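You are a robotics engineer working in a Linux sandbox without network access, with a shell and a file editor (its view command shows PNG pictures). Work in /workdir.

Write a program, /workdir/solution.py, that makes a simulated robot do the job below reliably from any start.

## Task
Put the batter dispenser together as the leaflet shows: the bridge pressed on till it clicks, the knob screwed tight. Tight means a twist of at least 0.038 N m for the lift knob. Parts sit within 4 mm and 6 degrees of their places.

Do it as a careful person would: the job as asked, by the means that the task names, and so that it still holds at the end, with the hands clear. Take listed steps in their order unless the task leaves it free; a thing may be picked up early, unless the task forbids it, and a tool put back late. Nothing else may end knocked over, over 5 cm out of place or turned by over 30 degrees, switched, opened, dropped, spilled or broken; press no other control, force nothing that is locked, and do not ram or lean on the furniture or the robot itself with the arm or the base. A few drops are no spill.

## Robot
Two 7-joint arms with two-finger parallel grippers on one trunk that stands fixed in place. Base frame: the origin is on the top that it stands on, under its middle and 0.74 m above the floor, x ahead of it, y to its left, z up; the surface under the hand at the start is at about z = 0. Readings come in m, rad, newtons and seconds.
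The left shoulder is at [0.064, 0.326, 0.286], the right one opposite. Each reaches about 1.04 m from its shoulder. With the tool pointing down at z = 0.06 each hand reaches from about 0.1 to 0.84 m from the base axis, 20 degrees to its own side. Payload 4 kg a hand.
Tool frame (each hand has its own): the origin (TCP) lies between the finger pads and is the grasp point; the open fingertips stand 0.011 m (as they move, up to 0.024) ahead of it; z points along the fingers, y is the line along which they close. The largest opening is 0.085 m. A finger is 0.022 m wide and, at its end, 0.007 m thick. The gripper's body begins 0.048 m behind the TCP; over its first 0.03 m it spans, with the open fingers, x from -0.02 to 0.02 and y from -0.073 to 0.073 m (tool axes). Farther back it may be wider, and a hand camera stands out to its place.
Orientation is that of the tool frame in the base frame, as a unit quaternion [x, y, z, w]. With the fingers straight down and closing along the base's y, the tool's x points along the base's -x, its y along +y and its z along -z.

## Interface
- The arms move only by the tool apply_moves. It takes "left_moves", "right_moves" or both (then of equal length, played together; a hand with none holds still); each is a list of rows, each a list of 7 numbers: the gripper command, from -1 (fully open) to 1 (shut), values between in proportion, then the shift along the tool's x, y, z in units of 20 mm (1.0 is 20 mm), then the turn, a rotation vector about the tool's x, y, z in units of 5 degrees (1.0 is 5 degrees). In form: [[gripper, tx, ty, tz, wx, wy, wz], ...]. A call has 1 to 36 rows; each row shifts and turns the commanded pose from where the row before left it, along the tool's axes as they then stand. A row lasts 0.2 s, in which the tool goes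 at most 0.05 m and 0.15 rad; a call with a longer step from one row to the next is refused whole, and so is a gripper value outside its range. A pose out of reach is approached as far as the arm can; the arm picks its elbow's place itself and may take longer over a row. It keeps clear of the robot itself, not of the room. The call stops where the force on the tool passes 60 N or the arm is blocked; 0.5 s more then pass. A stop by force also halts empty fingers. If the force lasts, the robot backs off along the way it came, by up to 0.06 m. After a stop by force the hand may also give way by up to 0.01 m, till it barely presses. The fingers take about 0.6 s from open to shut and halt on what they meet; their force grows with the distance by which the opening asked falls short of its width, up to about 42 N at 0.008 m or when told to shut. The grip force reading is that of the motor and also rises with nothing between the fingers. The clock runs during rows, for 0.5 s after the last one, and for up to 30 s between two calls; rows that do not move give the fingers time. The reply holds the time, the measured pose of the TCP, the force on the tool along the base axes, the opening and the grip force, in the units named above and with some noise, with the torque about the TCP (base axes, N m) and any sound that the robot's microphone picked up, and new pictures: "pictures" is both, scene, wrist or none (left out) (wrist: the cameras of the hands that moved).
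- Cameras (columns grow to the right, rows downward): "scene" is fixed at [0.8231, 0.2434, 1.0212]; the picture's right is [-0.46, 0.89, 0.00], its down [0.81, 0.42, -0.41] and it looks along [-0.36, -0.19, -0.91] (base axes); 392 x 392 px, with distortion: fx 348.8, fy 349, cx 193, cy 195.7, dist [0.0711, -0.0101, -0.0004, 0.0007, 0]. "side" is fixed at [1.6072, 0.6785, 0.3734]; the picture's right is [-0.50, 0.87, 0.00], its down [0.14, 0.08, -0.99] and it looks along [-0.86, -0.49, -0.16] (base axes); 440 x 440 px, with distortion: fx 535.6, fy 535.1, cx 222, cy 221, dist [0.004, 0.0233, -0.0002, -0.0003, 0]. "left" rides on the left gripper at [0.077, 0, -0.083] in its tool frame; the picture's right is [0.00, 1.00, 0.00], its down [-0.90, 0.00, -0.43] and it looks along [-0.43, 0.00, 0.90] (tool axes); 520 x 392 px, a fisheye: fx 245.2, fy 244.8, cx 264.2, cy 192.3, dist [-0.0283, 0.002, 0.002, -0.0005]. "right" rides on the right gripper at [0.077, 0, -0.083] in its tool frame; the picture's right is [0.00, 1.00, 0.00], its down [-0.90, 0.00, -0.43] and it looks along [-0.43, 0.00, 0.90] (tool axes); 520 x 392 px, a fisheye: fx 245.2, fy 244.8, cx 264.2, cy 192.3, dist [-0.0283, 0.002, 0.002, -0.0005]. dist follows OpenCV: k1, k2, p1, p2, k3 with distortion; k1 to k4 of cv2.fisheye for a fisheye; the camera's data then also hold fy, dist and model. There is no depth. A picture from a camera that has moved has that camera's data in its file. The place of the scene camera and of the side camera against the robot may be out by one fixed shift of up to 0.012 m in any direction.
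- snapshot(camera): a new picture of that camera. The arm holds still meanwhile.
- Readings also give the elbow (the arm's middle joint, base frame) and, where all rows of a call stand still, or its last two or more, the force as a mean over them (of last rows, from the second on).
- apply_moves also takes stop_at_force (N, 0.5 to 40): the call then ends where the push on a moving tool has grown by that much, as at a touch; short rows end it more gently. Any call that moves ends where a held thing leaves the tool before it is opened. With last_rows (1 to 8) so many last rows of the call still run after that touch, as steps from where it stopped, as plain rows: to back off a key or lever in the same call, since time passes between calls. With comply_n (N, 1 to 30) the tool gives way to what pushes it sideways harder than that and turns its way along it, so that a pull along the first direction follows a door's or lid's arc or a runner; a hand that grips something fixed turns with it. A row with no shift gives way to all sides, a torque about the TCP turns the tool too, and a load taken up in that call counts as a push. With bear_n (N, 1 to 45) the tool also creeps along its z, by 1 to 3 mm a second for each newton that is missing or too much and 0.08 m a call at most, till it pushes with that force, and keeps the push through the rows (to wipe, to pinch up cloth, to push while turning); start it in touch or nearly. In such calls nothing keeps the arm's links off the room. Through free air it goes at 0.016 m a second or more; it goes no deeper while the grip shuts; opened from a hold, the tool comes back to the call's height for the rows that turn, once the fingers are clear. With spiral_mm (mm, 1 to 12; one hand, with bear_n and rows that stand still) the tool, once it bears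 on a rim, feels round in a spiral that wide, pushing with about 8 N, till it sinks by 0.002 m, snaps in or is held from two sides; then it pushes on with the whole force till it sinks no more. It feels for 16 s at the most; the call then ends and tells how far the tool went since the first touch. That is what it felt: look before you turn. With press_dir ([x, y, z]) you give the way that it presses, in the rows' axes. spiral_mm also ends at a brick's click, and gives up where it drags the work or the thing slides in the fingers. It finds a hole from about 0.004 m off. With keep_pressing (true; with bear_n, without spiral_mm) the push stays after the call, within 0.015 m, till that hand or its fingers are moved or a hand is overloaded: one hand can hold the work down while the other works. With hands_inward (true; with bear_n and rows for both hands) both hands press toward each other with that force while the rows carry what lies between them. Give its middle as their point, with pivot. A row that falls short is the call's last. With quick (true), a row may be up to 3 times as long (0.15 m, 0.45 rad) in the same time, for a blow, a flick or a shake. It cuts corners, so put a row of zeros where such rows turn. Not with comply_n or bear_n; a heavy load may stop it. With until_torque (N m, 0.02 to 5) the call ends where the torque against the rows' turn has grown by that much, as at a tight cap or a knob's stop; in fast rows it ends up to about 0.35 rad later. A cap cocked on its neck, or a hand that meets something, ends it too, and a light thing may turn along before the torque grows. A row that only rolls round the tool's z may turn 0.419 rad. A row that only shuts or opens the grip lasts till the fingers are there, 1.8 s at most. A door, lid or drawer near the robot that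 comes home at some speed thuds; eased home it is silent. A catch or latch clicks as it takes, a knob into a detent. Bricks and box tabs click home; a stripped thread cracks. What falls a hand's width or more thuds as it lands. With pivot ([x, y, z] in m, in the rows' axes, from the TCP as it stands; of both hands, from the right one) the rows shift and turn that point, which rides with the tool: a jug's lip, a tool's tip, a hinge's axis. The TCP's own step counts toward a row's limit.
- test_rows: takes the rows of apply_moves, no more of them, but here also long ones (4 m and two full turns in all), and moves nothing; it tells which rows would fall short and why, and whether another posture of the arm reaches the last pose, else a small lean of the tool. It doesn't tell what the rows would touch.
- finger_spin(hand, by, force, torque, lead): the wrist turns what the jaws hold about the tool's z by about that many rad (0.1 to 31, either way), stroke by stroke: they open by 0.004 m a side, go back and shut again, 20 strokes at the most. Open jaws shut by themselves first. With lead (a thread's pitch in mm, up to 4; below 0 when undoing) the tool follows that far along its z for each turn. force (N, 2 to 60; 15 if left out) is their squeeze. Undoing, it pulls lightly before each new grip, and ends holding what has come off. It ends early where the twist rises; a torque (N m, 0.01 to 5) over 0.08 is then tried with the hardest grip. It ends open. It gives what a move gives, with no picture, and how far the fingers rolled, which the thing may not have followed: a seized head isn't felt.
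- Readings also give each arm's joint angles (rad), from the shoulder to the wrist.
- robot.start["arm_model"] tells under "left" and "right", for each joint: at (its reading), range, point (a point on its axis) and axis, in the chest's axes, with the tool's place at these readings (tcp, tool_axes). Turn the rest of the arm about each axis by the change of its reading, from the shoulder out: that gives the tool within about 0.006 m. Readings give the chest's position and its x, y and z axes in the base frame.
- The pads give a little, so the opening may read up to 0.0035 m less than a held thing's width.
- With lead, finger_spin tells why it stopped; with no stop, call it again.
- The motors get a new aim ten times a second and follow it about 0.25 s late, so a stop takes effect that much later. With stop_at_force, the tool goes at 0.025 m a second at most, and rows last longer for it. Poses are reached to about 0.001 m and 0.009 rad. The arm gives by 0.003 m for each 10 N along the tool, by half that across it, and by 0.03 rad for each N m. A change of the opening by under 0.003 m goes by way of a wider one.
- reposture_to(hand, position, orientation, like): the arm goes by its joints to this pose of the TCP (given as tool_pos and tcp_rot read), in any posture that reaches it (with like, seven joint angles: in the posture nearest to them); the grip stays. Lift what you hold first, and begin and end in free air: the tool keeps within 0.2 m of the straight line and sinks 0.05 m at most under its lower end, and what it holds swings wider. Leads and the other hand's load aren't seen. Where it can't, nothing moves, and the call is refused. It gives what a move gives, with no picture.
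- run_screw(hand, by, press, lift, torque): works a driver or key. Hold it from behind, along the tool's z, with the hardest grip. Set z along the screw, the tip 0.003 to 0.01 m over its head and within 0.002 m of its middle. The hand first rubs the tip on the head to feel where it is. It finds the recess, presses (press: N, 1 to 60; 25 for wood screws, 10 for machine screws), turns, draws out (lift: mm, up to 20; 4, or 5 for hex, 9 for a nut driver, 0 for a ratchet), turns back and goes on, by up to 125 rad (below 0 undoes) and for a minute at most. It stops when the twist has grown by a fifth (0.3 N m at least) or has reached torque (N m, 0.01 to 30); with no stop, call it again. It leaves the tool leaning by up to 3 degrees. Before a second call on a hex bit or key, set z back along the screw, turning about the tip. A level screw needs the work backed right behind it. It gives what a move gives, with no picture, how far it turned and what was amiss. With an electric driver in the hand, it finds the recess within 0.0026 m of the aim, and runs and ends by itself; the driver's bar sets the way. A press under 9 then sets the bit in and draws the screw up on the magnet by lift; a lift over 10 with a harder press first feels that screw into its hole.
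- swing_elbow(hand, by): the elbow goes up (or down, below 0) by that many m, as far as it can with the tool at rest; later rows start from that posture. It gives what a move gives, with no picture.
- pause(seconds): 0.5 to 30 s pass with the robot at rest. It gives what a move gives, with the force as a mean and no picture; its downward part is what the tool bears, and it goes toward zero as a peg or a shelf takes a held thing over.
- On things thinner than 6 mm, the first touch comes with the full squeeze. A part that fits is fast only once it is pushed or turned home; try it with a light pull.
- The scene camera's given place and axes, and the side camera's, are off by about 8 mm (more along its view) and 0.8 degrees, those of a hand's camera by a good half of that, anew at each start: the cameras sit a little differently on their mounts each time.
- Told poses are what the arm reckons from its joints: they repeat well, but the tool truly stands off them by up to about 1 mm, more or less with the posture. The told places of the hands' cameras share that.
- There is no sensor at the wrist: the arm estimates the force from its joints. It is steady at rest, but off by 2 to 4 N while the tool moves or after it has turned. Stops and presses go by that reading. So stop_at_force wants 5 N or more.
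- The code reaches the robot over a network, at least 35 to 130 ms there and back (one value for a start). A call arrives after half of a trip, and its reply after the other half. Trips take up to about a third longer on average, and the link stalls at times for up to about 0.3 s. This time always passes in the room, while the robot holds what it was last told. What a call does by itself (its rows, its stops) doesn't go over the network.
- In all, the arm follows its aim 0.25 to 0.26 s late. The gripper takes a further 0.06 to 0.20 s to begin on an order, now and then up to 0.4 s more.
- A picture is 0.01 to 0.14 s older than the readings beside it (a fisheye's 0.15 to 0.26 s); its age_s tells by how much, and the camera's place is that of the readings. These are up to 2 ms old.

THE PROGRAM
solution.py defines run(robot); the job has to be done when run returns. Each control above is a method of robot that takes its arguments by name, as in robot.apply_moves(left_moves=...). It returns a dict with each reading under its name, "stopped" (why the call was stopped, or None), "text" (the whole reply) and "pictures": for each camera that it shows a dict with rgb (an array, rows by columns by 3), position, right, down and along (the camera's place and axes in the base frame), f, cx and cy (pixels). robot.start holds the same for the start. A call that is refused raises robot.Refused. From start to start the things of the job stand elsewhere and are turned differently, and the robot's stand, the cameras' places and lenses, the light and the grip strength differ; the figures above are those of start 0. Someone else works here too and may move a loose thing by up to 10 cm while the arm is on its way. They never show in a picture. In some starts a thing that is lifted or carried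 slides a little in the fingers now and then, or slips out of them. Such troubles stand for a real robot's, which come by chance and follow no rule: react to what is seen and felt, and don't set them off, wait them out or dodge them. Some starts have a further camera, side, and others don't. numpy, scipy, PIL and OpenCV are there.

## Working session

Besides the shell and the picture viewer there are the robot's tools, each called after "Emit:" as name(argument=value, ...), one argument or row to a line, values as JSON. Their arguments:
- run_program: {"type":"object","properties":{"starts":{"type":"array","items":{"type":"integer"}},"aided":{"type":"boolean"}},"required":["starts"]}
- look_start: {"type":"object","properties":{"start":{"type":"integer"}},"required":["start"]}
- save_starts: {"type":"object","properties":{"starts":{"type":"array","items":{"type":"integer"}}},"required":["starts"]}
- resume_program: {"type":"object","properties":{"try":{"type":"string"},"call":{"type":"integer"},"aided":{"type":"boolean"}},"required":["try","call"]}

Start 0 reads:
t: 0.0
left_tool_pos: [0.4698, 0.2731, 0.2822]
left_tcp_rot: [0.0, 1.0, 0.0, 0.0]
left_force: [0.0, 0.0, 0.0]
left_wrist_torque: [0.0, 0.0, 0.0]
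left_grip_width: 0.0851
left_grasp_force: 0.1
left_joint angles: [2.391, -0.84, 1.442, 1.641, 0.833, 1.621, 2.182]
left_elbow: [0.2939, 0.5331, 0.5712]
right_tool_pos: [0.3648, -0.092, 0.3595]
right_tcp_rot: [0.0, 1.0, 0.0, 0.0]
right_force: [0.0, 0.0, 0.0]
right_wrist_torque: [0.0, 0.0, 0.0]
right_grip_width: 0.0851
right_grasp_force: 0.0
right_joint angles: [0.389, 0.194, -0.337, 1.485, 0.065, 1.473, 2.414]
right_elbow: [0.1348, -0.3051, 0.699]
chest position: [0.0, -0.0003, 0.2857]
chest axes: [[1.0, 0.0, 0.0], [0.0, 1.0, 0.0], [0.0, 0.0, 1.0]]
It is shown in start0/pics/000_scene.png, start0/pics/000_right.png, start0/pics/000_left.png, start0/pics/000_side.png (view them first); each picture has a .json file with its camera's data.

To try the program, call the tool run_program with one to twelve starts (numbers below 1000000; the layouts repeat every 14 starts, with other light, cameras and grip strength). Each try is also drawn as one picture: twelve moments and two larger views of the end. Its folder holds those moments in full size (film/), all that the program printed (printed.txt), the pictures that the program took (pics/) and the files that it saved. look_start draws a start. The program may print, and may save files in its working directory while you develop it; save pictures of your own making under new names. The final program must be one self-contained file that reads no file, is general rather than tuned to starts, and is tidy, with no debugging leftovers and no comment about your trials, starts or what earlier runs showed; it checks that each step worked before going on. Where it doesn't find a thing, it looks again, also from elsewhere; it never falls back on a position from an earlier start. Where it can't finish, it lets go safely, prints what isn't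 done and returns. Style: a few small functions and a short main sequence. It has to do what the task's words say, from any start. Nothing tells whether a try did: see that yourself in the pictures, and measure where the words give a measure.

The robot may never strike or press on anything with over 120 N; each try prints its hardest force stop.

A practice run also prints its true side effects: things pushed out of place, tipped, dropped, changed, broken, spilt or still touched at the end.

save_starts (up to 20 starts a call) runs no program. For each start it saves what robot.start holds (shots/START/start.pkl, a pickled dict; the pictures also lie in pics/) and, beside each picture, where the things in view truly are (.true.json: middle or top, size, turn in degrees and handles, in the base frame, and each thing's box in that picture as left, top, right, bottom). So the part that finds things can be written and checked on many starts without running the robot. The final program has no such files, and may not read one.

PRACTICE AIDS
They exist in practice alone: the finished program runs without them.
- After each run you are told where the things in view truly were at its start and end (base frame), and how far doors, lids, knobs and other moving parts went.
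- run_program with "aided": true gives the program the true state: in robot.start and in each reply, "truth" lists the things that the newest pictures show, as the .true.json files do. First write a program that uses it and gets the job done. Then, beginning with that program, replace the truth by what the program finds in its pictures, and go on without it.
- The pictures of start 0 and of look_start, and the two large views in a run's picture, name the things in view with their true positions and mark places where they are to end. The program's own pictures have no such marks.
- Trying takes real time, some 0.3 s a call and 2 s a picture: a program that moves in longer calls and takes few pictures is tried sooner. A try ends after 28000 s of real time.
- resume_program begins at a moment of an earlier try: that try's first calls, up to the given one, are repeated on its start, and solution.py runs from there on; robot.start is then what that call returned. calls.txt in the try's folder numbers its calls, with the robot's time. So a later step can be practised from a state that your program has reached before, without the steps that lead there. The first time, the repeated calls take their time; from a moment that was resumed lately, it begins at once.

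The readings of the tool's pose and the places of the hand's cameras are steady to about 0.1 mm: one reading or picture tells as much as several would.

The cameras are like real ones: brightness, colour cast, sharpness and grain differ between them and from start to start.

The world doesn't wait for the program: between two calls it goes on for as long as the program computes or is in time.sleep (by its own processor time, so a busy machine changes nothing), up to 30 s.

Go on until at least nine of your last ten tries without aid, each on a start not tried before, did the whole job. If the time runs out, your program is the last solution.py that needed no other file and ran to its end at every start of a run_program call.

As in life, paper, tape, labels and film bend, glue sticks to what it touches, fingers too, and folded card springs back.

```bash
cd /workdir; ls -laR . | head -50; for f in start0/pics/*.json; do echo $f; cat $f; echo; done; nproc; free -g; python3 -V; pip list 2>/dev/null
```

```text
.:
total 16
drwxr-xr-x  4 agent agent 4096 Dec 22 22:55 .
drwxr-xr-x 22 root  root  4096 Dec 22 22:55 ..
drwxr-xr-x  2 agent agent 4096 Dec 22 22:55 pics
drwxr-xr-x  3 agent agent 4096 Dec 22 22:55 start0

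./pics:
total 8
drwxr-xr-x 2 agent agent 4096 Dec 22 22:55 .
drwxr-xr-x 4 agent agent 4096 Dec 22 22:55 ..

./start0:
total 12
drwxr-xr-x 3 agent agent 4096 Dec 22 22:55 .
drwxr-xr-x 4 agent agent 4096 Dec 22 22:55 ..
drwxr-xr-x 2 agent agent 4096 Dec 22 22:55 pics

./start0/pics:
total 1068
drwxr-xr-x 2 agent agent   4096 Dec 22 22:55 .
drwxr-xr-x 3 agent agent   4096 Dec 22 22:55 ..
-rw-r--r-- 1 agent agent    268 Jan  1  1970 000_left.json
-rw-r--r-- 1 agent agent 278887 Jan  1  1970 000_left.png
-rw-r--r-- 1 agent agent    269 Jan  1  1970 000_right.json
-rw-r--r-- 1 agent agent 306008 Jan  1  1970 000_right.png
-rw-r--r-- 1 agent agent    277 Jan  1  1970 000_scene.json
-rw-r--r-- 1 agent agent 220540 Jan  1  1970 000_scene.png
-rw-r--r-- 1 agent agent    276 Jan  1  1970 000_side.json
-rw-r--r-- 1 agent agent 255531 Jan  1  1970 000_side.png
start0/pics/000_left.json
{"position": [0.3927, 0.2736, 0.3642], "right": [-0.0018, 1.0, 0.0015], "down": [0.9027, 0.001, 0.4304], "along": [0.4304, 0.0021, -0.9027], "f": 245.2, "cx": 264.2, "cy": 192.3, "fy": 244.8, "dist": [-0.0283, 0.002, 0.002, -0.0005], "model": "fisheye", "age_s": 0.22}
start0/pics/000_right.json
{"position": [0.2867, -0.0917, 0.4431], "right": [-0.0016, 1.0, 0.0014], "down": [0.9024, 0.0009, 0.431], "along": [0.431, 0.0019, -0.9024], "f": 245.2, "cx": 264.2, "cy": 192.3, "fy": 244.8, "dist": [-0.0283, 0.002, 0.002, -0.0005], "model": "fisheye", "age_s": 0.163}
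start0/pics/000_scene.json
{"position": [0.8231, 0.2434, 1.0212], "right": [-0.4561, 0.8899, 0.0], "down": [0.8127, 0.4166, -0.4075], "along": [-0.3626, -0.1859, -0.9132], "f": 348.8, "cx": 193.0, "cy": 195.7, "fy": 349.0, "dist": [0.0711, -0.0101, -0.0004, 0.0007, 0], "model": "radial", "age_s": 0.086}
start0/pics/000_side.json
{"position": [1.6072, 0.6785, 0.3734], "right": [-0.4981, 0.8671, 0.0], "down": [0.1423, 0.0817, -0.9864], "along": [-0.8553, -0.4914, -0.1641], "f": 535.6, "cx": 222.0, "cy": 221.0, "fy": 535.1, "dist": [0.004, 0.0233, -0.0002, -0.0003, 0], "model": "radial", "age_s": 0.107}
2
               total        used        free      shared  buff/cache   available
Mem:               3           0           3           0           0           3
Swap:              0           0           0
Python 3.13.15
```

View /workdir/start0/pics/000_scene.png

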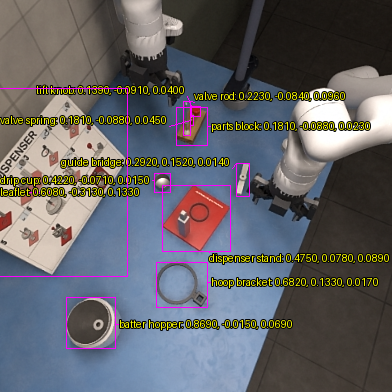

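View /workdir/start0/pics/000_right.png

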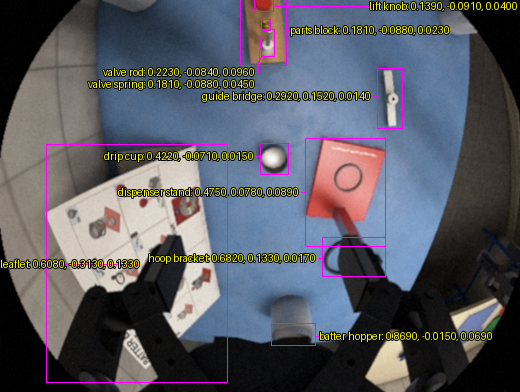

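View /workdir/start0/pics/000_left.png

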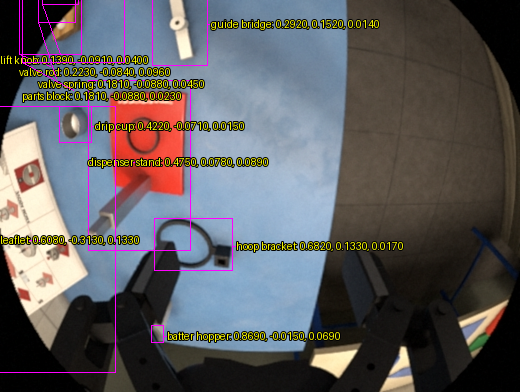

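View /workdir/start0/pics/000_side.png

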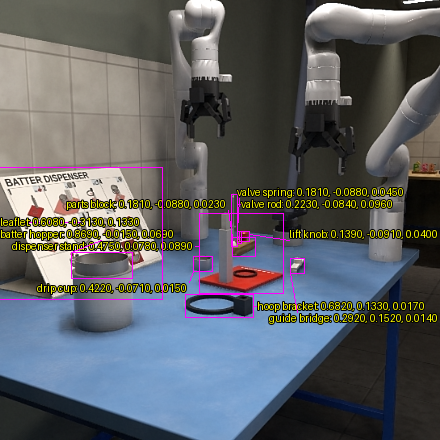

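Emit:
save_starts(
  starts=[0,1,2,3,4,5,6,7,8,9,10,11,12,13],
)

```text
shots/0: start.pkl, pics/000_scene.true.json, pics/000_right.true.json, pics/000_left.true.json, pics/000_side.true.json
shots/1: start.pkl, pics/000_scene.true.json, pics/000_right.true.json, pics/000_left.true.json, pics/000_side.true.json
shots/2: start.pkl, pics/000_scene.true.json, pics/000_right.true.json, pics/000_left.true.json, pics/000_side.true.json
shots/3: start.pkl, pics/000_scene.true.json, pics/000_right.true.json, pics/000_left.true.json, pics/000_side.true.json
shots/4: start.pkl, pics/000_scene.true.json, pics/000_right.true.json, pics/000_left.true.json, pics/000_side.true.json
shots/5: start.pkl, pics/000_scene.true.json, pics/000_right.true.json, pics/000_left.true.json, pics/000_side.true.json
shots/6: start.pkl, pics/000_scene.true.json, pics/000_right.true.json, pics/000_left.true.json, pics/000_side.true.json
shots/7: start.pkl, pics/000_scene.true.json, pics/000_right.true.json, pics/000_left.true.json, pics/000_side.true.json
shots/8: start.pkl, pics/000_scene.true.json, pics/000_right.true.json, pics/000_left.true.json, pics/000_side.true.json
shots/9: start.pkl, pics/000_scene.true.json, pics/000_right.true.json, pics/000_left.true.json, pics/000_side.true.json
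shots/10: start.pkl, pics/000_scene.true.json, pics/000_right.true.json, pics/000_left.true.json, pics/000_side.true.json
shots/11: start.pkl, pics/000_scene.true.json, pics/000_right.true.json, pics/000_left.true.json, pics/000_side.true.json
shots/12: start.pkl, pics/000_scene.true.json, pics/000_right.true.json, pics/000_left.true.json, pics/000_side.true.json
shots/13: start.pkl, pics/000_scene.true.json, pics/000_right.true.json, pics/000_left.true.json, pics/000_side.true.json
```

```bash
cd /workdir; ls shots/0 shots/0/pics; cat shots/0/pics/000_scene.true.json; echo; python3 -c "
import pickle,numpy as np
s=pickle.load(open('shots/0/start.pkl','rb'))
def sh(d,i=0):
    for k,v in d.items():
        if isinstance(v,dict): print(' '*i,k); sh(v,i+2)
        elif isinstance(v,np.ndarray): print(' '*i,k,v.shape,v.dtype)
        else: print(' '*i,k,repr(v)[:1500])
sh(s)
"; python3 -c "
import cv2,scipy,numpy,PIL; print(cv2.__version__,scipy.__version__,numpy.__version__,PIL.__version__)"; python3 -c "import matplotlib" ; python3 -c "import numba"; python3 -c "import torch"; which gcc g++ cc
```

```text
shots/0:
pics
start.pkl

shots/0/pics:
000_left.json
000_left.png
000_left.true.json
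000_right.json
000_right.png
000_right.true.json
000_scene.json
000_scene.png
000_scene.true.json
000_side.json
000_side.png
000_side.true.json
{"time_s": 0.0, "things": [{"name": "dispenser stand", "centre": [0.475, 0.078, 0.089], "size": [0.14, 0.17, 0.178], "yaw": -98.0, "tilt": 0, "foot_top_z": [0.0, 0.178], "box": [162, 185, 230, 251]}, {"name": "drip cup", "centre": [0.422, -0.071, 0.015], "size": [0.05, 0.05, 0.03], "yaw": -139.0, "tilt": 0, "foot_top_z": [0.0, 0.03], "box": [154, 173, 170, 192]}, {"name": "hoop bracket", "centre": [0.682, 0.133, 0.017], "size": [0.118, 0.153, 0.034], "yaw": -9.0, "tilt": 0, "foot_top_z": [0.0, 0.034], "box": [156, 262, 207, 307]}, {"name": "batter hopper", "centre": [0.869, -0.015, 0.069], "size": [0.114, 0.114, 0.12], "yaw": -171.0, "tilt": 0, "foot_top_z": [0.009, 0.129], "box": [66, 297, 115, 348]}, {"name": "valve rod", "centre": [0.223, -0.084, 0.096], "size": [0.022, 0.022, 0.176], "yaw": -175.0, "tilt": 0, "foot_top_z": [0.008, 0.184], "box": [183, 101, 190, 135]}, {"name": "valve spring", "centre": [0.181, -0.088, 0.045], "size": [0.013, 0.013, 0.037], "yaw": -175.0, "tilt": 0, "foot_top_z": [0.026, 0.063], "box": [190, 115, 193, 125]}, {"name": "guide bridge", "centre": [0.292, 0.152, 0.014], "size": [0.111, 0.021, 0.027], "yaw": -169.0, "tilt": 0, "foot_top_z": [0.0, 0.027], "box": [236, 163, 249, 196]}, {"name": "lift knob", "centre": [0.139, -0.091, 0.04], "size": [0.03, 0.03, 0.028], "yaw": -175.0, "tilt": 0, "foot_top_z": [0.026, 0.054], "box": [191, 106, 200, 116]}, {"name": "parts block", "centre": [0.181, -0.088, 0.023], "size": [0.13, 0.06, 0.046], "yaw": -175.0, "tilt": 0, "foot_top_z": [0.0, 0.046], "box": [176, 107, 207, 145]}, {"name": "leaflet", "centre": [0.608, -0.313, 0.133], "size": [0.42, 0.193, 0.265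], "yaw": -179.0, "tilt": 0, "foot_top_z": [0.0, 0.265], "box": [-8, 88, 127, 276]}]}
 stopped None
 text 't: 0.0\nleft_tool_pos: [0.4698, 0.2731, 0.2822]\nleft_tcp_rot: [0.0, 1.0, 0.0, 0.0]\nleft_force: [0.0, 0.0, 0.0]\nleft_wrist_torque: [0.0, 0.0, 0.0]\nleft_grip_width: 0.0851\nleft_grasp_force: 0.1\nleft_joint angles: [2.391, -0.84, 1.442, 1.641, 0.833, 1.621, 2.182]\nleft_elbow: [0.2939, 0.5331, 0.5712]\nright_tool_pos: [0.3648, -0.092, 0.3595]\nright_tcp_rot: [0.0, 1.0, 0.0, 0.0]\nright_force: [0.0, 0.0, 0.0]\nright_wrist_torque: [0.0, 0.0, 0.0]\nright_grip_width: 0.0851\nright_grasp_force: 0.0\nright_joint angles: [0.389, 0.194, -0.337, 1.485, 0.065, 1.473, 2.414]\nright_elbow: [0.1348, -0.3051, 0.699]\nchest position: [0.0, -0.0003, 0.2857]\nchest axes: [[1.0, 0.0, 0.0], [0.0, 1.0, 0.0], [0.0, 0.0, 1.0]]'
 t 0.0
 left_tool_pos [0.4698, 0.2731, 0.2822]
 left_tcp_rot [0.0, 1.0, 0.0, 0.0]
 left_force [0.0, 0.0, 0.0]
 left_wrist_torque [0.0, 0.0, 0.0]
 left_grip_width 0.0851
 left_grasp_force 0.1
 left_joint angles [2.391, -0.84, 1.442, 1.641, 0.833, 1.621, 2.182]
 left_elbow [0.2939, 0.5331, 0.5712]
 right_tool_pos [0.3648, -0.092, 0.3595]
 right_tcp_rot [0.0, 1.0, 0.0, 0.0]
 right_force [0.0, 0.0, 0.0]
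 right_wrist_torque [0.0, 0.0, 0.0]
 right_grip_width 0.0851
 right_grasp_force 0.0
 right_joint angles [0.389, 0.194, -0.337, 1.485, 0.065, 1.473, 2.414]
 right_elbow [0.1348, -0.3051, 0.699]
 chest position [0.0, -0.0003, 0.2857]
 chest axes [[1.0, 0.0, 0.0], [0.0, 1.0, 0.0], [0.0, 0.0, 1.0]]
 pictures
   scene
     position (3,) float64
     right (3,) float64
     down (3,) float64
     along (3,) float64
     f 348.8
     cx 193.0
     cy 195.7
     fy 349.0
     dist (5,) float64
     model 'radial'
     age_s 0.086
     rgb (392, 392, 3) uint8
   right
     position (3,) float64
     right (3,) float64
     down (3,) float64
     along (3,) float64
     f 245.2
     cx 264.2
     cy 192.3
     fy 244.8
     dist (4,) float64
     model 'fisheye'
     age_s 0.163
     rgb (392, 520, 3) uint8
   left
     position (3,) float64
     right (3,) float64
     down (3,) float64
     along (3,) float64
     f 245.2
     cx 264.2
     cy 192.3
     fy 244.8
     dist (4,) float64
     model 'fisheye'
     age_s 0.22
     rgb (392, 520, 3) uint8
   side
     position (3,) float64
     right (3,) float64
     down (3,) float64
     along (3,) float64
     f 535.6
     cx 222.0
     cy 221.0
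     fy 535.1
     dist (5,) float64
     model 'radial'
     age_s 0.107
     rgb (440, 440, 3) uint8
 arm_model
   left
     at [2.39197, -0.83968, 1.44129, 1.64026, 0.83165, 1.62141, 2.18166]
     range [[-3.05433, 3.05433], [-2.19911, 2.19911], [-3.05433, 3.05433], [0.03491, 2.53073], [-3.05433, 3.05433], [-2.04204, 2.04204], [-3.05433, 3.05433]]
     point [[0.06, 0.33, -0.1283], [0.0637, 0.3261, 0.0], [0.1826, 0.4281, 0.1405], [0.2936, 0.5326, 0.2857], [0.4095, 0.3598, 0.3007], [0.47, 0.2731, 0.306], [0.4698, 0.2731, 0.1385]]
     axis [[0.0, 0.0, -1.0], [0.6814, -0.7319, 0.0], [0.5449, 0.5073, 0.6676], [0.5726, 0.3566, -0.7382], [0.5733, -0.8179, 0.0496], [0.8189, 0.574, -0.0001], [-0.0006, 0.0007, -1.0]]
     slides [False, False, False, False, False, False, False]
     tcp [0.4697, 0.2732, -0.0035]
     tool_axes [[-1.0, -0.0004, 0.0006], [-0.0004, 1.0, 0.0007], [-0.0006, 0.0007, -1.0]]
   right
     at [0.38938, 0.19408, -0.33755, 1.4851, 0.06405, 1.47306, 2.41466]
     range [[-3.05433, 3.05433], [-2.19911, 2.19911], [-3.05433, 3.05433], [0.03491, 2.53073], [-3.05433, 3.05433], [-2.04204, 2.04204], [-3.05433, 3.05433]]
     point [[0.06, -0.33, -0.1283], [0.062, -0.335, 0.0], [0.102, -0.3255, 0.2065], [0.1354, -0.3053, 0.4133], [0.2861, -0.1626, 0.3934], [0.3648, -0.0924, 0.3831], [0.3647, -0.0922, 0.2156]]
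     axis [[0.0, 0.0, 1.0], [-0.3796, 0.9251, 0.0], [-0.1785, -0.0732, -0.9812], [-0.6588, 0.7496, 0.0639], [-0.7434, -0.6617, 0.0974], [-0.6648, 0.747, 0.0002], [-0.0001, -0.0003, 1.0]]
     slides [False, False, False, False, False, False, False]
     tcp [0.3647, -0.0921, 0.0736]
     tool_axes [[-1.0, -0.0003, -0.0001], [-0.0003, 1.0, 0.0003], [0.0001, 0.0003, -1.0]]
4.12.0 1.16.1 2.3.5 12.3.0Traceback (most recent call last):
  File "<string>", line 1, in <module>
    import matplotlib
ModuleNotFoundError: No module named 'matplotlib'
Traceback (most recent call last):
  File "<string>", line 1, in <module>
    import numba
ModuleNotFoundError: No module named 'numba'
Traceback (most recent call last):
  File "<string>", line 1, in <module>
    import torch
ModuleNotFoundError: No module named 'torch'
which: no gcc in (/usr/local/sbin:/usr/local/bin:/usr/sbin:/usr/bin:/sbin:/bin)
which: no g++ in (/usr/local/sbin:/usr/local/bin:/usr/sbin:/usr/bin:/sbin:/bin)
which: no cc in (/usr/local/sbin:/usr/local/bin:/usr/sbin:/usr/bin:/sbin:/bin)
```

```bash
cd /workdir; python3 -c "
import json,glob,pickle
for s in range(14):
    th={}
    for f in glob.glob(f'shots/{s}/pics/*.true.json'):
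        for t in json.load(open(f))['things']: th[t['name']]=t
    st=pickle.load(open(f'shots/{s}/start.pkl','rb'))
    print('---',s,list(st['pictures']), st['left_tool_pos'],st['right_tool_pos'],st['left_tcp_rot'],st['right_tcp_rot'],st['chest position'], st['pictures']['scene']['position'], st['pictures']['scene']['rgb'].shape, st['pictures']['scene']['f'],st['pictures']['left']['rgb'].shape, st['pictures']['left']['f'],st['pictures']['left']['model'])
    for n,t in th.items(): print('  ',n,t['centre'],t['size'],t['yaw'],t['tilt'],t['foot_top_z'])
"
python3 -c "
from PIL import Image
ims=[Image.open(f'/workdir/shots/{s}/pics/000_scene.png') for s in range(14)]
W=Image.new('RGB',(392*5,392*3))
for i,m in enumerate(ims): W.paste(m,(392*(i%5),392*(i//5)))
W.save('/tmp/all.png')"
```

```text
--- 0 ['scene', 'right', 'left', 'side'] [0.4698, 0.2731, 0.2822] [0.3648, -0.092, 0.3595] [0.0, 1.0, 0.0, 0.0] [0.0, 1.0, 0.0, 0.0] [0.0, -0.0003, 0.2857] [0.8231 0.2434 1.0212] (392, 392, 3) 348.8 (392, 520, 3) 245.2 fisheye
   dispenser stand [0.475, 0.078, 0.089] [0.14, 0.17, 0.178] -98.0 0 [0.0, 0.178]
   drip cup [0.422, -0.071, 0.015] [0.05, 0.05, 0.03] -139.0 0 [0.0, 0.03]
   hoop bracket [0.682, 0.133, 0.017] [0.118, 0.153, 0.034] -9.0 0 [0.0, 0.034]
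   batter hopper [0.869, -0.015, 0.069] [0.114, 0.114, 0.12] -171.0 0 [0.009, 0.129]
   valve rod [0.223, -0.084, 0.096] [0.022, 0.022, 0.176] -175.0 0 [0.008, 0.184]
   valve spring [0.181, -0.088, 0.045] [0.013, 0.013, 0.037] -175.0 0 [0.026, 0.063]
   guide bridge [0.292, 0.152, 0.014] [0.111, 0.021, 0.027] -169.0 0 [0.0, 0.027]
   lift knob [0.139, -0.091, 0.04] [0.03, 0.03, 0.028] -175.0 0 [0.026, 0.054]
   parts block [0.181, -0.088, 0.023] [0.13, 0.06, 0.046] -175.0 0 [0.0, 0.046]
   leaflet [0.608, -0.313, 0.133] [0.42, 0.193, 0.265] -179.0 0 [0.0, 0.265]
--- 1 ['scene', 'right', 'left', 'side'] [0.4632, 0.2836, 0.3576] [0.452, -0.0842, 0.3178] [0.002, 1.0, -0.001, -0.001] [0.0, 1.0, 0.0, -0.001] [0.0001, 0.0001, 0.2859] [-0.0721 -0.0115  1.0235] (392, 392, 3) 390.2 (392, 520, 3) 245.2 fisheye
   dispenser stand [0.263, 0.077, 0.089] [0.14, 0.17, 0.178] -84.0 0 [0.0, 0.178]
   drip cup [0.401, 0.022, 0.015] [0.05, 0.05, 0.03] 10.0 0 [0.0, 0.03]
   hoop bracket [0.222, 0.264, 0.017] [0.118, 0.153, 0.034] -72.0 0 [0.0, 0.034]
   batter hopper [0.255, 0.456, 0.069] [0.114, 0.114, 0.12] -105.0 0 [0.009, 0.129]
   valve rod [0.268, -0.212, 0.096] [0.022, 0.022, 0.176] -114.0 0 [0.008, 0.184]
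   valve spring [0.251, -0.25, 0.045] [0.013, 0.013, 0.037] -114.0 0 [0.026, 0.063]
   guide bridge [0.117, 0.02, 0.014] [0.111, 0.021, 0.027] -61.0 0 [0.0, 0.027]
   lift knob [0.234, -0.289, 0.04] [0.03, 0.03, 0.028] -114.0 0 [0.026, 0.054]
   leaflet [0.587, 0.073, 0.133] [0.42, 0.193, 0.265] -88.0 0 [0.0, 0.265]
   parts block [0.251, -0.25, 0.023] [0.13, 0.06, 0.046] -114.0 0 [0.0, 0.046]
   draining pot [0.255, 0.456, 0.052] [0.111, 0.111, 0.104] -105.0 0 [0.0, 0.104]
--- 2 ['scene', 'right', 'left', 'side'] [0.406, 0.2152, 0.3646] [0.4412, -0.131, 0.2581] [0.001, 1.0, 0.0, 0.0] [0.001, 1.0, -0.001, 0.0] [-0.0, -0.0001, 0.2857] [0.8101 0.1288 1.053 ] (392, 392, 3) 356.0 (392, 520, 3) 245.2 fisheye
   dispenser stand [0.213, 0.133, 0.089] [0.14, 0.17, 0.178] -159.0 0 [0.0, 0.178]
   drip cup [0.396, 0.11, 0.015] [0.05, 0.05, 0.03] -114.0 0 [0.0, 0.03]
   hoop bracket [0.44, -0.066, 0.017] [0.118, 0.153, 0.034] -65.0 0 [0.0, 0.034]
   batter hopper [0.829, -0.074, 0.069] [0.114, 0.114, 0.12] -153.0 0 [0.009, 0.129]
   valve rod [0.174, -0.097, 0.096] [0.022, 0.022, 0.176] -170.0 0 [0.008, 0.184]
   valve spring [0.133, -0.105, 0.045] [0.013, 0.013, 0.037] -170.0 0 [0.026, 0.063]
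   guide bridge [0.551, 0.132, 0.014] [0.111, 0.021, 0.027] 51.0 0 [0.0, 0.027]
   lift knob [0.091, -0.112, 0.04] [0.03, 0.03, 0.028] -170.0 0 [0.026, 0.054]
   leaflet [0.597, -0.281, 0.133] [0.42, 0.193, 0.265] -177.0 0 [0.0, 0.265]
   parts block [0.133, -0.105, 0.023] [0.13, 0.06, 0.046] -170.0 0 [0.0, 0.046]
   draining pot [0.829, -0.074, 0.052] [0.111, 0.111, 0.104] -153.0 0 [0.0, 0.104]
--- 3 ['scene', 'right', 'left', 'side'] [0.4988, 0.2156, 0.2951] [0.4195, -0.1905, 0.285] [0.0, 1.0, 0.0, 0.0] [0.0, 1.0, 0.001, 0.002] [0.0003, -0.0, 0.2858] [0.5563 0.2084 1.0679] (392, 392, 3) 364.5 (392, 520, 3) 245.2 fisheye
   dispenser stand [0.548, -0.087, 0.089] [0.14, 0.17, 0.178] -80.0 0 [0.0, 0.178]
   drip cup [0.1, 0.101, 0.015] [0.05, 0.05, 0.03] -130.0 0 [0.0, 0.03]
   hoop bracket [0.498, 0.203, 0.017] [0.118, 0.153, 0.034] -161.0 0 [0.0, 0.034]
   batter hopper [0.836, 0.065, 0.069] [0.114, 0.114, 0.12] -163.0 0 [0.009, 0.129]
   valve rod [0.324, -0.094, 0.096] [0.022, 0.022, 0.176] -166.0 0 [0.008, 0.184]
   valve spring [0.283, -0.105, 0.045] [0.013, 0.013, 0.037] -166.0 0 [0.026, 0.063]
   guide bridge [0.375, 0.014, 0.014] [0.111, 0.021, 0.027] -114.0 0 [0.0, 0.027]
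   lift knob [0.242, -0.115, 0.04] [0.03, 0.03, 0.028] -166.0 0 [0.026, 0.054]
   leaflet [0.433, -0.321, 0.133] [0.42, 0.193, 0.265] 179.0 0 [0.0, 0.265]
   parts block [0.283, -0.105, 0.023] [0.13, 0.06, 0.046] -166.0 0 [0.0, 0.046]
   draining pot [0.836, 0.065, 0.052] [0.111, 0.111, 0.104] -163.0 0 [0.0, 0.104]
--- 4 ['scene', 'right', 'left', 'side'] [0.4967, 0.2201, 0.293] [0.4389, -0.1371, 0.3317] [0.001, 1.0, 0.0, 0.0] [0.001, 1.0, 0.001, 0.001] [-0.0, -0.0, 0.2858] [-0.0094 -0.0849  1.0365] (392, 392, 3) 381.0 (392, 520, 3) 245.2 fisheye
   dispenser stand [0.289, 0.02, 0.089] [0.14, 0.17, 0.178] -66.0 0 [0.0, 0.178]
   drip cup [0.141, -0.178, 0.015] [0.05, 0.05, 0.03] -8.0 0 [0.0, 0.03]
   hoop bracket [0.343, 0.283, 0.017] [0.118, 0.153, 0.034] 95.0 0 [0.0, 0.034]
   batter hopper [0.317, 0.512, 0.069] [0.114, 0.114, 0.12] -68.0 0 [0.009, 0.129]
   valve rod [0.356, -0.239, 0.096] [0.022, 0.022, 0.176] -60.0 0 [0.008, 0.184]
   valve spring [0.377, -0.276, 0.045] [0.013, 0.013, 0.037] -60.0 0 [0.026, 0.063]
   guide bridge [0.431, -0.08, 0.014] [0.111, 0.021, 0.027] -94.0 0 [0.0, 0.027]
   lift knob [0.398, -0.312, 0.04] [0.03, 0.03, 0.028] -60.0 0 [0.026, 0.054]
   leaflet [0.61, 0.187, 0.133] [0.42, 0.193, 0.265] -94.0 0 [0.0, 0.265]
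   parts block [0.377, -0.276, 0.023] [0.13, 0.06, 0.046] -60.0 0 [0.0, 0.046]
   draining pot [0.317, 0.512, 0.052] [0.111, 0.111, 0.104] -68.0 0 [0.0, 0.104]
--- 5 ['scene', 'right', 'left', 'side'] [0.4182, 0.1913, 0.3283] [0.4098, -0.2087, 0.3412] [0.0, 1.0, 0.0, 0.0] [0.0, 1.0, 0.0, 0.0] [0.0001, 0.0001, 0.2859] [0.4861 0.2616 1.4511] (392, 392, 3) 454.5 (392, 520, 3) 245.2 fisheye
   dispenser stand [0.225, 0.053, 0.089] [0.14, 0.17, 0.178] -124.0 0 [0.0, 0.178]
   drip cup [0.172, -0.103, 0.015] [0.05, 0.05, 0.03] 148.0 0 [0.0, 0.03]
   hoop bracket [0.271, 0.291, 0.017] [0.118, 0.153, 0.034] -75.0 0 [0.0, 0.034]
   batter hopper [0.379, 0.492, 0.069] [0.114, 0.114, 0.12] -63.0 0 [0.009, 0.129]
   valve rod [0.338, -0.162, 0.096] [0.022, 0.022, 0.176] -90.0 0 [0.008, 0.184]
   valve spring [0.338, -0.204, 0.045] [0.013, 0.013, 0.037] -90.0 0 [0.026, 0.063]
   guide bridge [0.476, -0.263, 0.014] [0.111, 0.021, 0.027] -8.0 0 [0.0, 0.027]
   lift knob [0.337, -0.246, 0.04] [0.03, 0.03, 0.028] -90.0 0 [0.026, 0.054]
   leaflet [0.521, 0.053, 0.133] [0.42, 0.193, 0.265] -90.0 0 [0.0, 0.265]
   parts block [0.338, -0.204, 0.023] [0.13, 0.06, 0.046] -90.0 0 [0.0, 0.046]
   draining pot [0.379, 0.492, 0.052] [0.111, 0.111, 0.104] -63.0 0 [0.0, 0.104]
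--- 6 ['scene', 'right', 'left', 'side'] [0.4211, 0.1845, 0.3025] [0.4134, -0.2019, 0.3384] [0.001, 1.0, 0.0, 0.0] [0.001, 1.0, 0.0, 0.001] [-0.0, 0.0001, 0.2857] [-0.0785  0.0226  1.0074] (392, 392, 3) 382.3 (392, 520, 3) 245.2 fisheye
   dispenser stand [0.231, 0.011, 0.089] [0.14, 0.17, 0.178] 78.0 0 [0.0, 0.178]
   drip cup [0.391, -0.237, 0.015] [0.05, 0.05, 0.03] 91.0 0 [0.0, 0.03]
   hoop bracket [0.285, 0.221, 0.017] [0.118, 0.153, 0.034] 54.0 0 [0.0, 0.034]
   batter hopper [0.264, 0.411, 0.069] [0.114, 0.114, 0.12] -104.0 0 [0.009, 0.129]
   valve rod [0.289, -0.224, 0.096] [0.022, 0.022, 0.176] -103.0 0 [0.008, 0.184]
   valve spring [0.28, -0.265, 0.045] [0.013, 0.013, 0.037] -103.0 0 [0.026, 0.063]
   guide bridge [0.255, -0.127, 0.014] [0.111, 0.021, 0.027] -150.0 0 [0.0, 0.027]
   lift knob [0.27, -0.306, 0.04] [0.03, 0.03, 0.028] -103.0 0 [0.026, 0.054]
   leaflet [0.501, 0.025, 0.133] [0.42, 0.193, 0.265] -90.0 0 [0.0, 0.265]
   parts block [0.28, -0.265, 0.023] [0.13, 0.06, 0.046] -103.0 0 [0.0, 0.046]
   draining pot [0.264, 0.411, 0.052] [0.111, 0.111, 0.104] -104.0 0 [0.0, 0.104]
--- 7 ['scene', 'right', 'left', 'side'] [0.4358, 0.1461, 0.264] [0.4262, -0.1728, 0.2975] [-0.001, 1.0, 0.0, 0.0] [0.0, 1.0, 0.0, 0.0] [-0.0001, -0.0, 0.2859] [-0.0898  0.2615  1.0544] (392, 392, 3) 340.5 (392, 520, 3) 245.2 fisheye
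   dispenser stand [0.177, 0.027, 0.089] [0.14, 0.17, 0.178] 86.0 0 [0.0, 0.178]
   drip cup [0.354, 0.062, 0.015] [0.05, 0.05, 0.03] -29.0 0 [0.0, 0.03]
   hoop bracket [0.264, 0.251, 0.017] [0.118, 0.153, 0.034] 31.0 0 [0.0, 0.034]
   batter hopper [0.196, 0.507, 0.069] [0.114, 0.114, 0.12] -74.0 0 [0.009, 0.129]
   valve rod [0.316, -0.207, 0.096] [0.022, 0.022, 0.176] -57.0 0 [0.008, 0.184]
   valve spring [0.339, -0.242, 0.045] [0.013, 0.013, 0.037] -57.0 0 [0.026, 0.063]
   guide bridge [0.2, -0.146, 0.014] [0.111, 0.021, 0.027] -114.0 0 [0.0, 0.027]
   lift knob [0.362, -0.277, 0.04] [0.03, 0.03, 0.028] -57.0 0 [0.026, 0.054]
   leaflet [0.568, 0.158, 0.133] [0.42, 0.193, 0.265] -91.0 0 [0.0, 0.265]
   parts block [0.339, -0.242, 0.023] [0.13, 0.06, 0.046] -57.0 0 [0.0, 0.046]
--- 8 ['scene', 'right', 'left', 'side'] [0.4575, 0.2928, 0.3521] [0.4434, -0.1227, 0.2767] [-0.001, 1.0, -0.001, 0.0] [0.0, 1.0, 0.0, 0.0] [0.0001, 0.0, 0.2857] [0.0624 0.1002 1.0952] (392, 392, 3) 375.4 (392, 520, 3) 245.2 fisheye
   dispenser stand [0.246, 0.008, 0.089] [0.14, 0.17, 0.178] -55.0 0 [0.0, 0.178]
   drip cup [0.438, -0.301, 0.015] [0.05, 0.05, 0.03] 43.0 0 [0.0, 0.03]
   hoop bracket [0.356, 0.288, 0.017] [0.118, 0.153, 0.034] 66.0 0 [0.0, 0.034]
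   batter hopper [0.424, 0.46, 0.069] [0.114, 0.114, 0.12] -92.0 0 [0.009, 0.129]
   valve rod [0.289, -0.18, 0.096] [0.022, 0.022, 0.176] -61.0 0 [0.008, 0.184]
   valve spring [0.31, -0.216, 0.045] [0.013, 0.013, 0.037] -61.0 0 [0.026, 0.063]
   guide bridge [0.423, 0.116, 0.014] [0.111, 0.021, 0.027] 89.0 0 [0.0, 0.027]
   lift knob [0.331, -0.253, 0.04] [0.03, 0.03, 0.028] -61.0 0 [0.026, 0.054]
   leaflet [0.584, -0.017, 0.133] [0.42, 0.193, 0.265] -93.0 0 [0.0, 0.265]
   parts block [0.31, -0.217, 0.023] [0.13, 0.06, 0.046] -61.0 0 [0.0, 0.046]
   draining pot [0.424, 0.46, 0.052] [0.111, 0.111, 0.104] -92.0 0 [0.0, 0.104]
--- 9 ['scene', 'right', 'left', 'side'] [0.459, 0.0186, 0.3659] [0.4213, -0.4644, 0.2669] [0.001, 1.0, 0.001, 0.0] [0.0, 1.0, 0.001, 0.0] [-0.0002, 0.0, 0.286] [-0.0691  0.0833  1.067 ] (392, 392, 3) 294.8 (392, 520, 3) 245.2 fisheye
   dispenser stand [0.172, -0.012, 0.089] [0.14, 0.17, 0.178] -94.0 0 [0.0, 0.178]
   drip cup [0.126, -0.142, 0.015] [0.05, 0.05, 0.03] -26.0 0 [0.0, 0.03]
   hoop bracket [0.024, 0.195, 0.017] [0.118, 0.153, 0.034] -91.0 0 [0.0, 0.034]
   batter hopper [0.299, 0.218, 0.06] [0.114, 0.114, 0.12] -15.0 0 [0.0, 0.12]
   valve rod [0.167, -0.337, 0.096] [0.022, 0.022, 0.176] -71.0 0 [0.008, 0.184]
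   valve spring [0.181, -0.377, 0.045] [0.013, 0.013, 0.037] -71.0 0 [0.026, 0.063]
   guide bridge [0.294, -0.172, 0.014] [0.111, 0.021, 0.027] 101.0 0 [0.0, 0.027]
   lift knob [0.195, -0.417, 0.04] [0.03, 0.03, 0.028] -71.0 0 [0.026, 0.054]
   leaflet [0.482, -0.084, 0.133] [0.42, 0.193, 0.265] -95.0 0 [0.0, 0.265]
   parts block [0.181, -0.377, 0.023] [0.13, 0.06, 0.046] -71.0 0 [0.0, 0.046]
--- 10 ['scene', 'right', 'left', 'side'] [0.42, 0.187, 0.2828] [0.4257, -0.1746, 0.2739] [0.001, 1.0, 0.0, 0.0] [-0.001, 1.0, 0.0, 0.001] [0.0001, 0.0, 0.2859] [0.582  0.6007 1.3921] (392, 392, 3) 512.4 (392, 520, 3) 245.2 fisheye
   dispenser stand [0.441, -0.08, 0.089] [0.14, 0.17, 0.178] 118.0 0 [0.0, 0.178]
   drip cup [0.147, 0.038, 0.015] [0.05, 0.05, 0.03] 144.0 0 [0.0, 0.03]
   hoop bracket [0.63, 0.17, 0.017] [0.118, 0.153, 0.034] -131.0 0 [0.0, 0.034]
   batter hopper [0.915, 0.005, 0.069] [0.114, 0.114, 0.12] -174.0 0 [0.009, 0.129]
   valve rod [0.202, -0.141, 0.096] [0.022, 0.022, 0.176] -170.0 0 [0.008, 0.184]
   valve spring [0.161, -0.149, 0.045] [0.013, 0.013, 0.037] -170.0 0 [0.026, 0.063]
   guide bridge [0.36, 0.175, 0.014] [0.111, 0.021, 0.027] 15.0 0 [0.0, 0.027]
   lift knob [0.12, -0.156, 0.04] [0.03, 0.03, 0.028] -170.0 0 [0.026, 0.054]
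   leaflet [0.485, -0.318, 0.133] [0.42, 0.193, 0.265] 180.0 0 [0.0, 0.265]
   parts block [0.161, -0.149, 0.023] [0.13, 0.06, 0.046] -170.0 0 [0.0, 0.046]
--- 11 ['scene', 'right', 'left', 'side'] [0.4262, 0.1721, 0.3026] [0.4427, -0.1243, 0.2888] [0.0, 1.0, 0.0, 0.001] [0.0, 1.0, 0.0, 0.0] [0.0, 0.0, 0.2858] [0.694  0.3615 1.0316] (392, 392, 3) 372.4 (392, 520, 3) 245.2 fisheye
   dispenser stand [0.504, 0.098, 0.089] [0.14, 0.17, 0.178] -3.0 0 [0.0, 0.178]
   drip cup [0.373, 0.182, 0.015] [0.05, 0.05, 0.03] -67.0 0 [0.0, 0.03]
   hoop bracket [0.728, 0.054, 0.017] [0.118, 0.153, 0.034] 90.0 0 [0.0, 0.034]
   batter hopper [0.906, -0.095, 0.069] [0.114, 0.114, 0.12] -153.0 0 [0.009, 0.129]
   valve rod [0.298, -0.146, 0.096] [0.022, 0.022, 0.176] 172.0 0 [0.008, 0.184]
   valve spring [0.256, -0.14, 0.045] [0.013, 0.013, 0.037] 172.0 0 [0.026, 0.063]
   guide bridge [0.33, -0.019, 0.014] [0.111, 0.021, 0.027] 56.0 0 [0.0, 0.027]
   lift knob [0.215, -0.135, 0.04] [0.03, 0.03, 0.028] 172.0 0 [0.026, 0.054]
   leaflet [0.442, -0.316, 0.133] [0.42, 0.193, 0.265] -176.0 0 [0.0, 0.265]
   parts block [0.256, -0.14, 0.023] [0.13, 0.06, 0.046] 172.0 0 [0.0, 0.046]
--- 12 ['scene', 'right', 'left', 'side'] [0.5393, 0.3633, 0.2898] [0.3741, -0.043, 0.3065] [0.0, 1.0, 0.0, 0.0] [0.0, 1.0, 0.001, 0.0] [-0.0, 0.0001, 0.286] [0.6979 0.2872 1.0482] (392, 392, 3) 307.6 (392, 520, 3) 245.2 fisheye
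   dispenser stand [0.22, 0.225, 0.089] [0.14, 0.17, 0.178] -93.0 0 [0.0, 0.178]
   drip cup [0.495, -0.122, 0.015] [0.05, 0.05, 0.03] -38.0 0 [0.0, 0.03]
   hoop bracket [0.69, 0.136, 0.017] [0.118, 0.153, 0.034] -147.0 0 [0.0, 0.034]
   batter hopper [0.733, -0.126, 0.06] [0.114, 0.114, 0.12] 7.0 0 [0.0, 0.12]
   valve rod [0.314, -0.055, 0.096] [0.022, 0.022, 0.176] 152.0 0 [0.008, 0.184]
   valve spring [0.277, -0.035, 0.045] [0.013, 0.013, 0.037] 152.0 0 [0.026, 0.063]
   guide bridge [0.445, 0.051, 0.014] [0.111, 0.021, 0.027] -155.0 0 [0.0, 0.027]
   lift knob [0.24, -0.016, 0.04] [0.03, 0.03, 0.028] 152.0 0 [0.026, 0.054]
   parts block [0.277, -0.035, 0.023] [0.13, 0.06, 0.046] 152.0 0 [0.0, 0.046]
   leaflet [0.51, -0.305, 0.133] [0.42, 0.193, 0.265] -179.0 0 [0.0, 0.265]
--- 13 ['scene', 'right', 'left', 'side'] [0.439, 0.1343, 0.308] [0.4288, -0.1657, 0.2922] [0.0, 1.0, 0.0, 0.0] [0.001, 1.0, 0.0, 0.0] [-0.0001, -0.0001, 0.2858] [0.6516 0.2193 0.9745] (392, 392, 3) 387.7 (392, 520, 3) 245.2 fisheye
   dispenser stand [0.474, 0.011, 0.089] [0.14, 0.17, 0.178] 136.0 0 [0.0, 0.178]
   drip cup [0.297, 0.132, 0.015] [0.05, 0.05, 0.03] -70.0 0 [0.0, 0.03]
   hoop bracket [0.693, 0.056, 0.017] [0.118, 0.153, 0.034] 100.0 0 [0.0, 0.034]
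   batter hopper [0.74, -0.109, 0.06] [0.114, 0.114, 0.12] -27.0 0 [0.0, 0.12]
   valve rod [0.308, -0.03, 0.096] [0.022, 0.022, 0.176] -173.0 0 [0.008, 0.184]
   valve spring [0.266, -0.035, 0.045] [0.013, 0.013, 0.037] -173.0 0 [0.026, 0.063]
   guide bridge [0.552, -0.142, 0.014] [0.111, 0.021, 0.027] -5.0 0 [0.0, 0.027]
   lift knob [0.225, -0.04, 0.04] [0.03, 0.03, 0.028] -173.0 0 [0.026, 0.054]
   leaflet [0.514, -0.319, 0.133] [0.42, 0.193, 0.265] 177.0 0 [0.0, 0.265]
   parts block [0.266, -0.035, 0.023] [0.13, 0.06, 0.046] -173.0 0 [0.0, 0.046]
```

View /tmp/all.png

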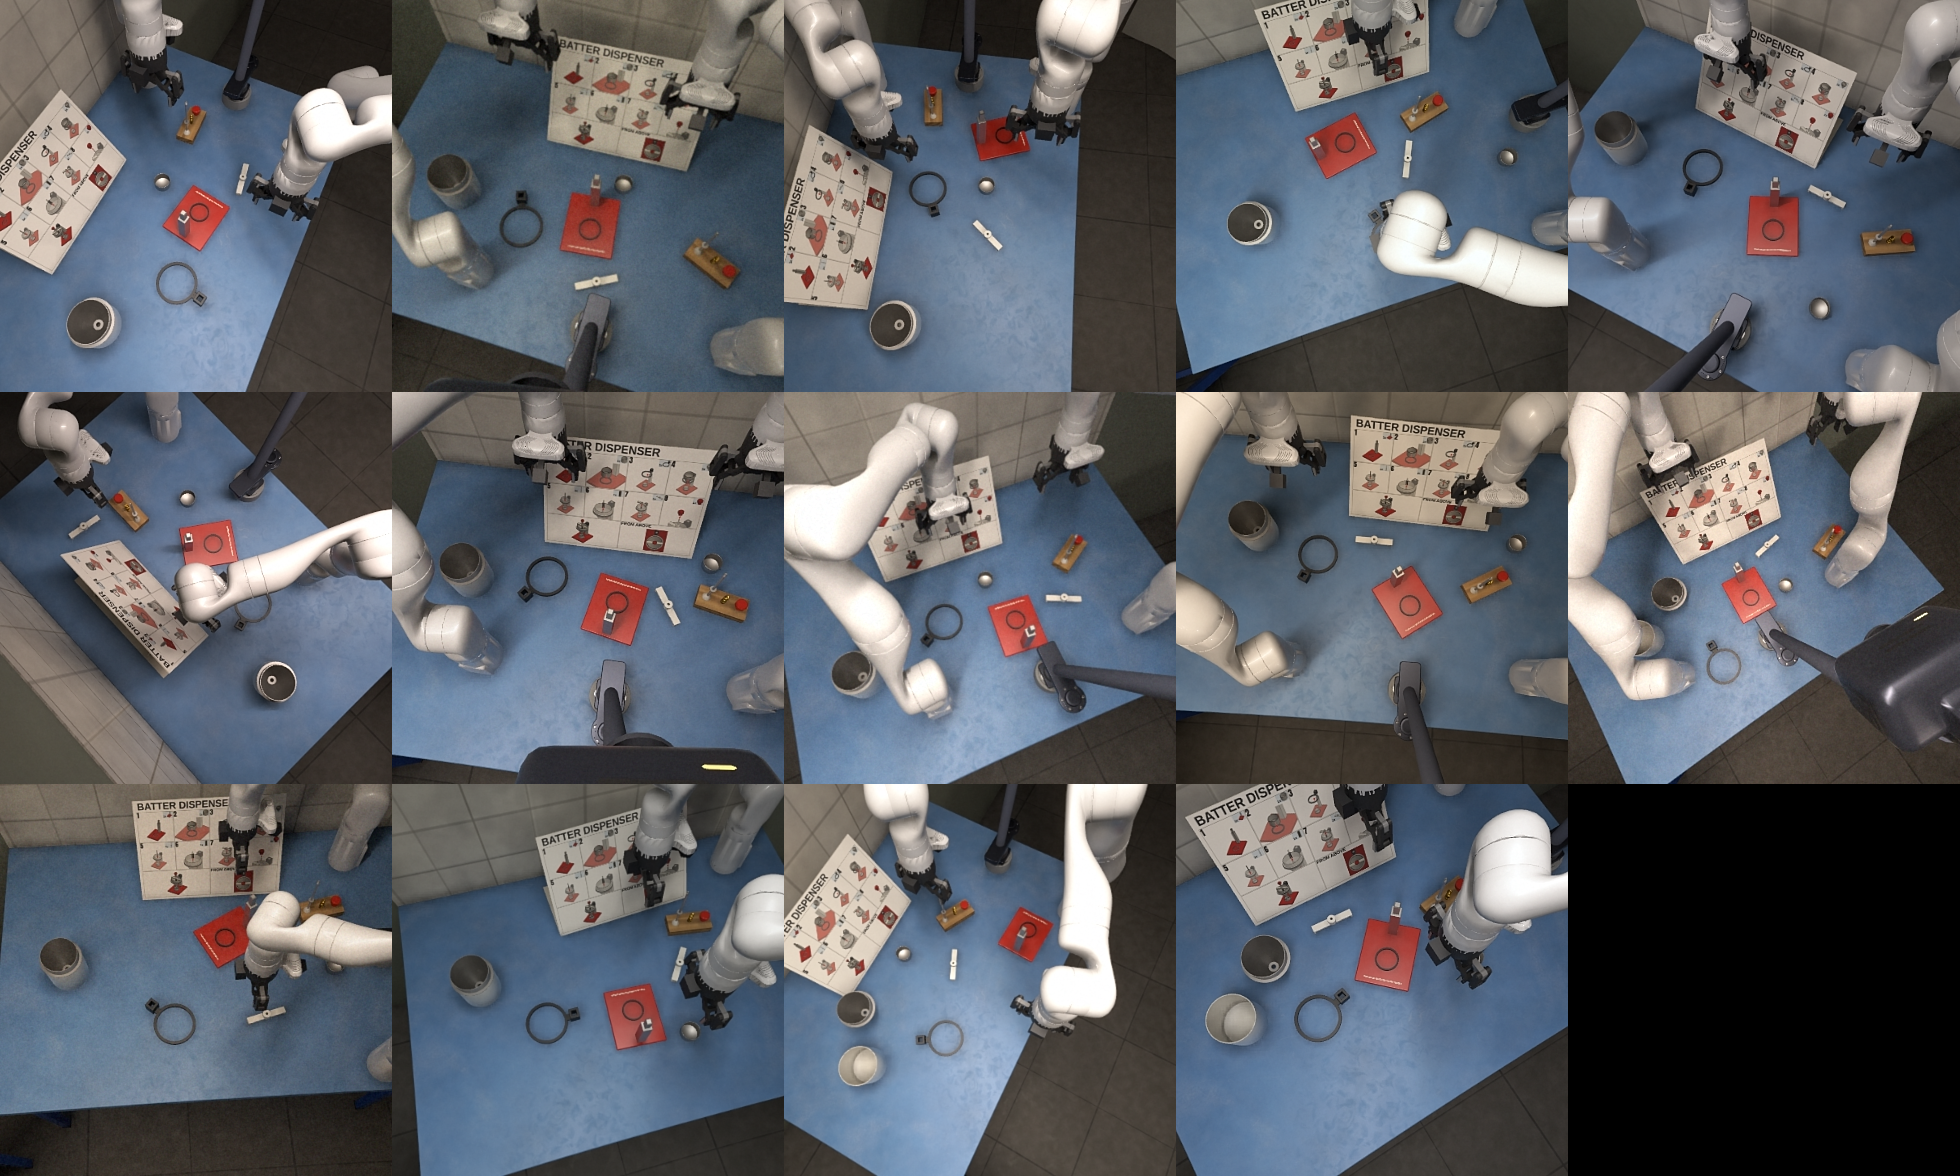

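```bash
mkdir -p /workdir/dev; cd /workdir; cat > dev/base.py <<'EOF'
import numpy as np, cv2, pickle, time
from scipy.spatial.transform import Rotation as Rot

CAM_OFF = np.array([0.077, 0, -0.083])
CAM_AX = np.array([[0,1,0],[-0.9026,0,-0.4305],[-0.4305,0,0.9026]]).T  # columns right, down, along in tool

def down(yaw):
    return Rot.from_euler('z', yaw).as_matrix() @ np.diag([-1., 1, -1])

class Arm:
    def __init__(s, robot, name):
        s.robot, s.name, s.last, s.g = robot, name, robot.start, -1
    def pos(s): return np.array(s.last[s.name+'_tool_pos'])
    def rot(s): return Rot.from_quat(s.last[s.name+'_tcp_rot']).as_matrix()
    def rows(s, p, R, step=0.04, turn=0.13, p0=None, R0=None):
        p0 = s.pos() if p0 is None else p0; R0 = s.rot() if R0 is None else R0
        w = Rot.from_matrix(R0.T@R).as_rotvec()
        n = max(1, int(np.ceil(max(np.linalg.norm(p-p0)/step, np.linalg.norm(w)/turn))))
        out=[]
        for i in range(n):
            Ri = R0@Rot.from_rotvec(w*i/n).as_matrix()
            out.append([s.g, *(Ri.T@(p-p0)/n/0.02), *(np.degrees(w/n)/5)])
        return [[float(v) for v in r] for r in out]
    def play(s, rows, **kw):
        for i in range(0, len(rows), 36):
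            s.last = s.robot.apply_moves(**{s.name+'_moves': rows[i:i+36]}, **kw)
            if s.last['stopped']: print('stopped', s.last['stopped']); break
        return s.last
    def go(s, p, R=None, step=0.04, **kw):
        return s.play(s.rows(np.array(p,float), s.rot() if R is None else R, step), **kw)
    def snap(s):
        r = s.robot.snapshot(camera=s.name)
        return r['pictures'][s.name]

def cam_pose(eye, target, up=(0,0,1), flip=False):
    """tool pose so that the camera at eye looks at target"""
    eye=np.array(eye,float); a=np.array(target,float)-eye; a/=np.linalg.norm(a)
    r=np.cross(a,up); r/=np.linalg.norm(r)
    if flip: r=-r
    d=np.cross(a,r)
    R=np.array([r,d,a]).T@CAM_AX.T
    R=Rot.from_matrix(R).as_matrix()
    return eye-R@CAM_OFF, R
EOF
cat dev/base.py > solution.py; cat >> solution.py <<'EOF'

def run(robot):
    print(dir(robot))
    a = Arm(robot,'right'); l = Arm(robot,'left')
    l.go([0.3,0.45,0.35])
    a.go([0.25,-0.1,0.35])
    print(a.last['text'])
    # leaflet faces -x
    n=np.array([-0.83,0,0.55])
    for c,d in [([0.46,0.025,0.14],0.3),([0.48,0.13,0.17],0.16),([0.48,0.025,0.17],0.16),([0.48,-0.08,0.17],0.16),([0.44,-0.08,0.08],0.17),([0.44,0.025,0.08],0.17),([0.44,0.13,0.08],0.17)]:
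        c=np.array(c)
        nn=np.array([-0.7,0,0.71])
        p,R=cam_pose(c+nn*d,c,flip=True)
        print(p,R)
        r=a.go(p,R,stop_at_force=15) if 0 else a.go(p,R)
        print(r['text'])
        a.snap()
EOF
```

```text
(no output)
```

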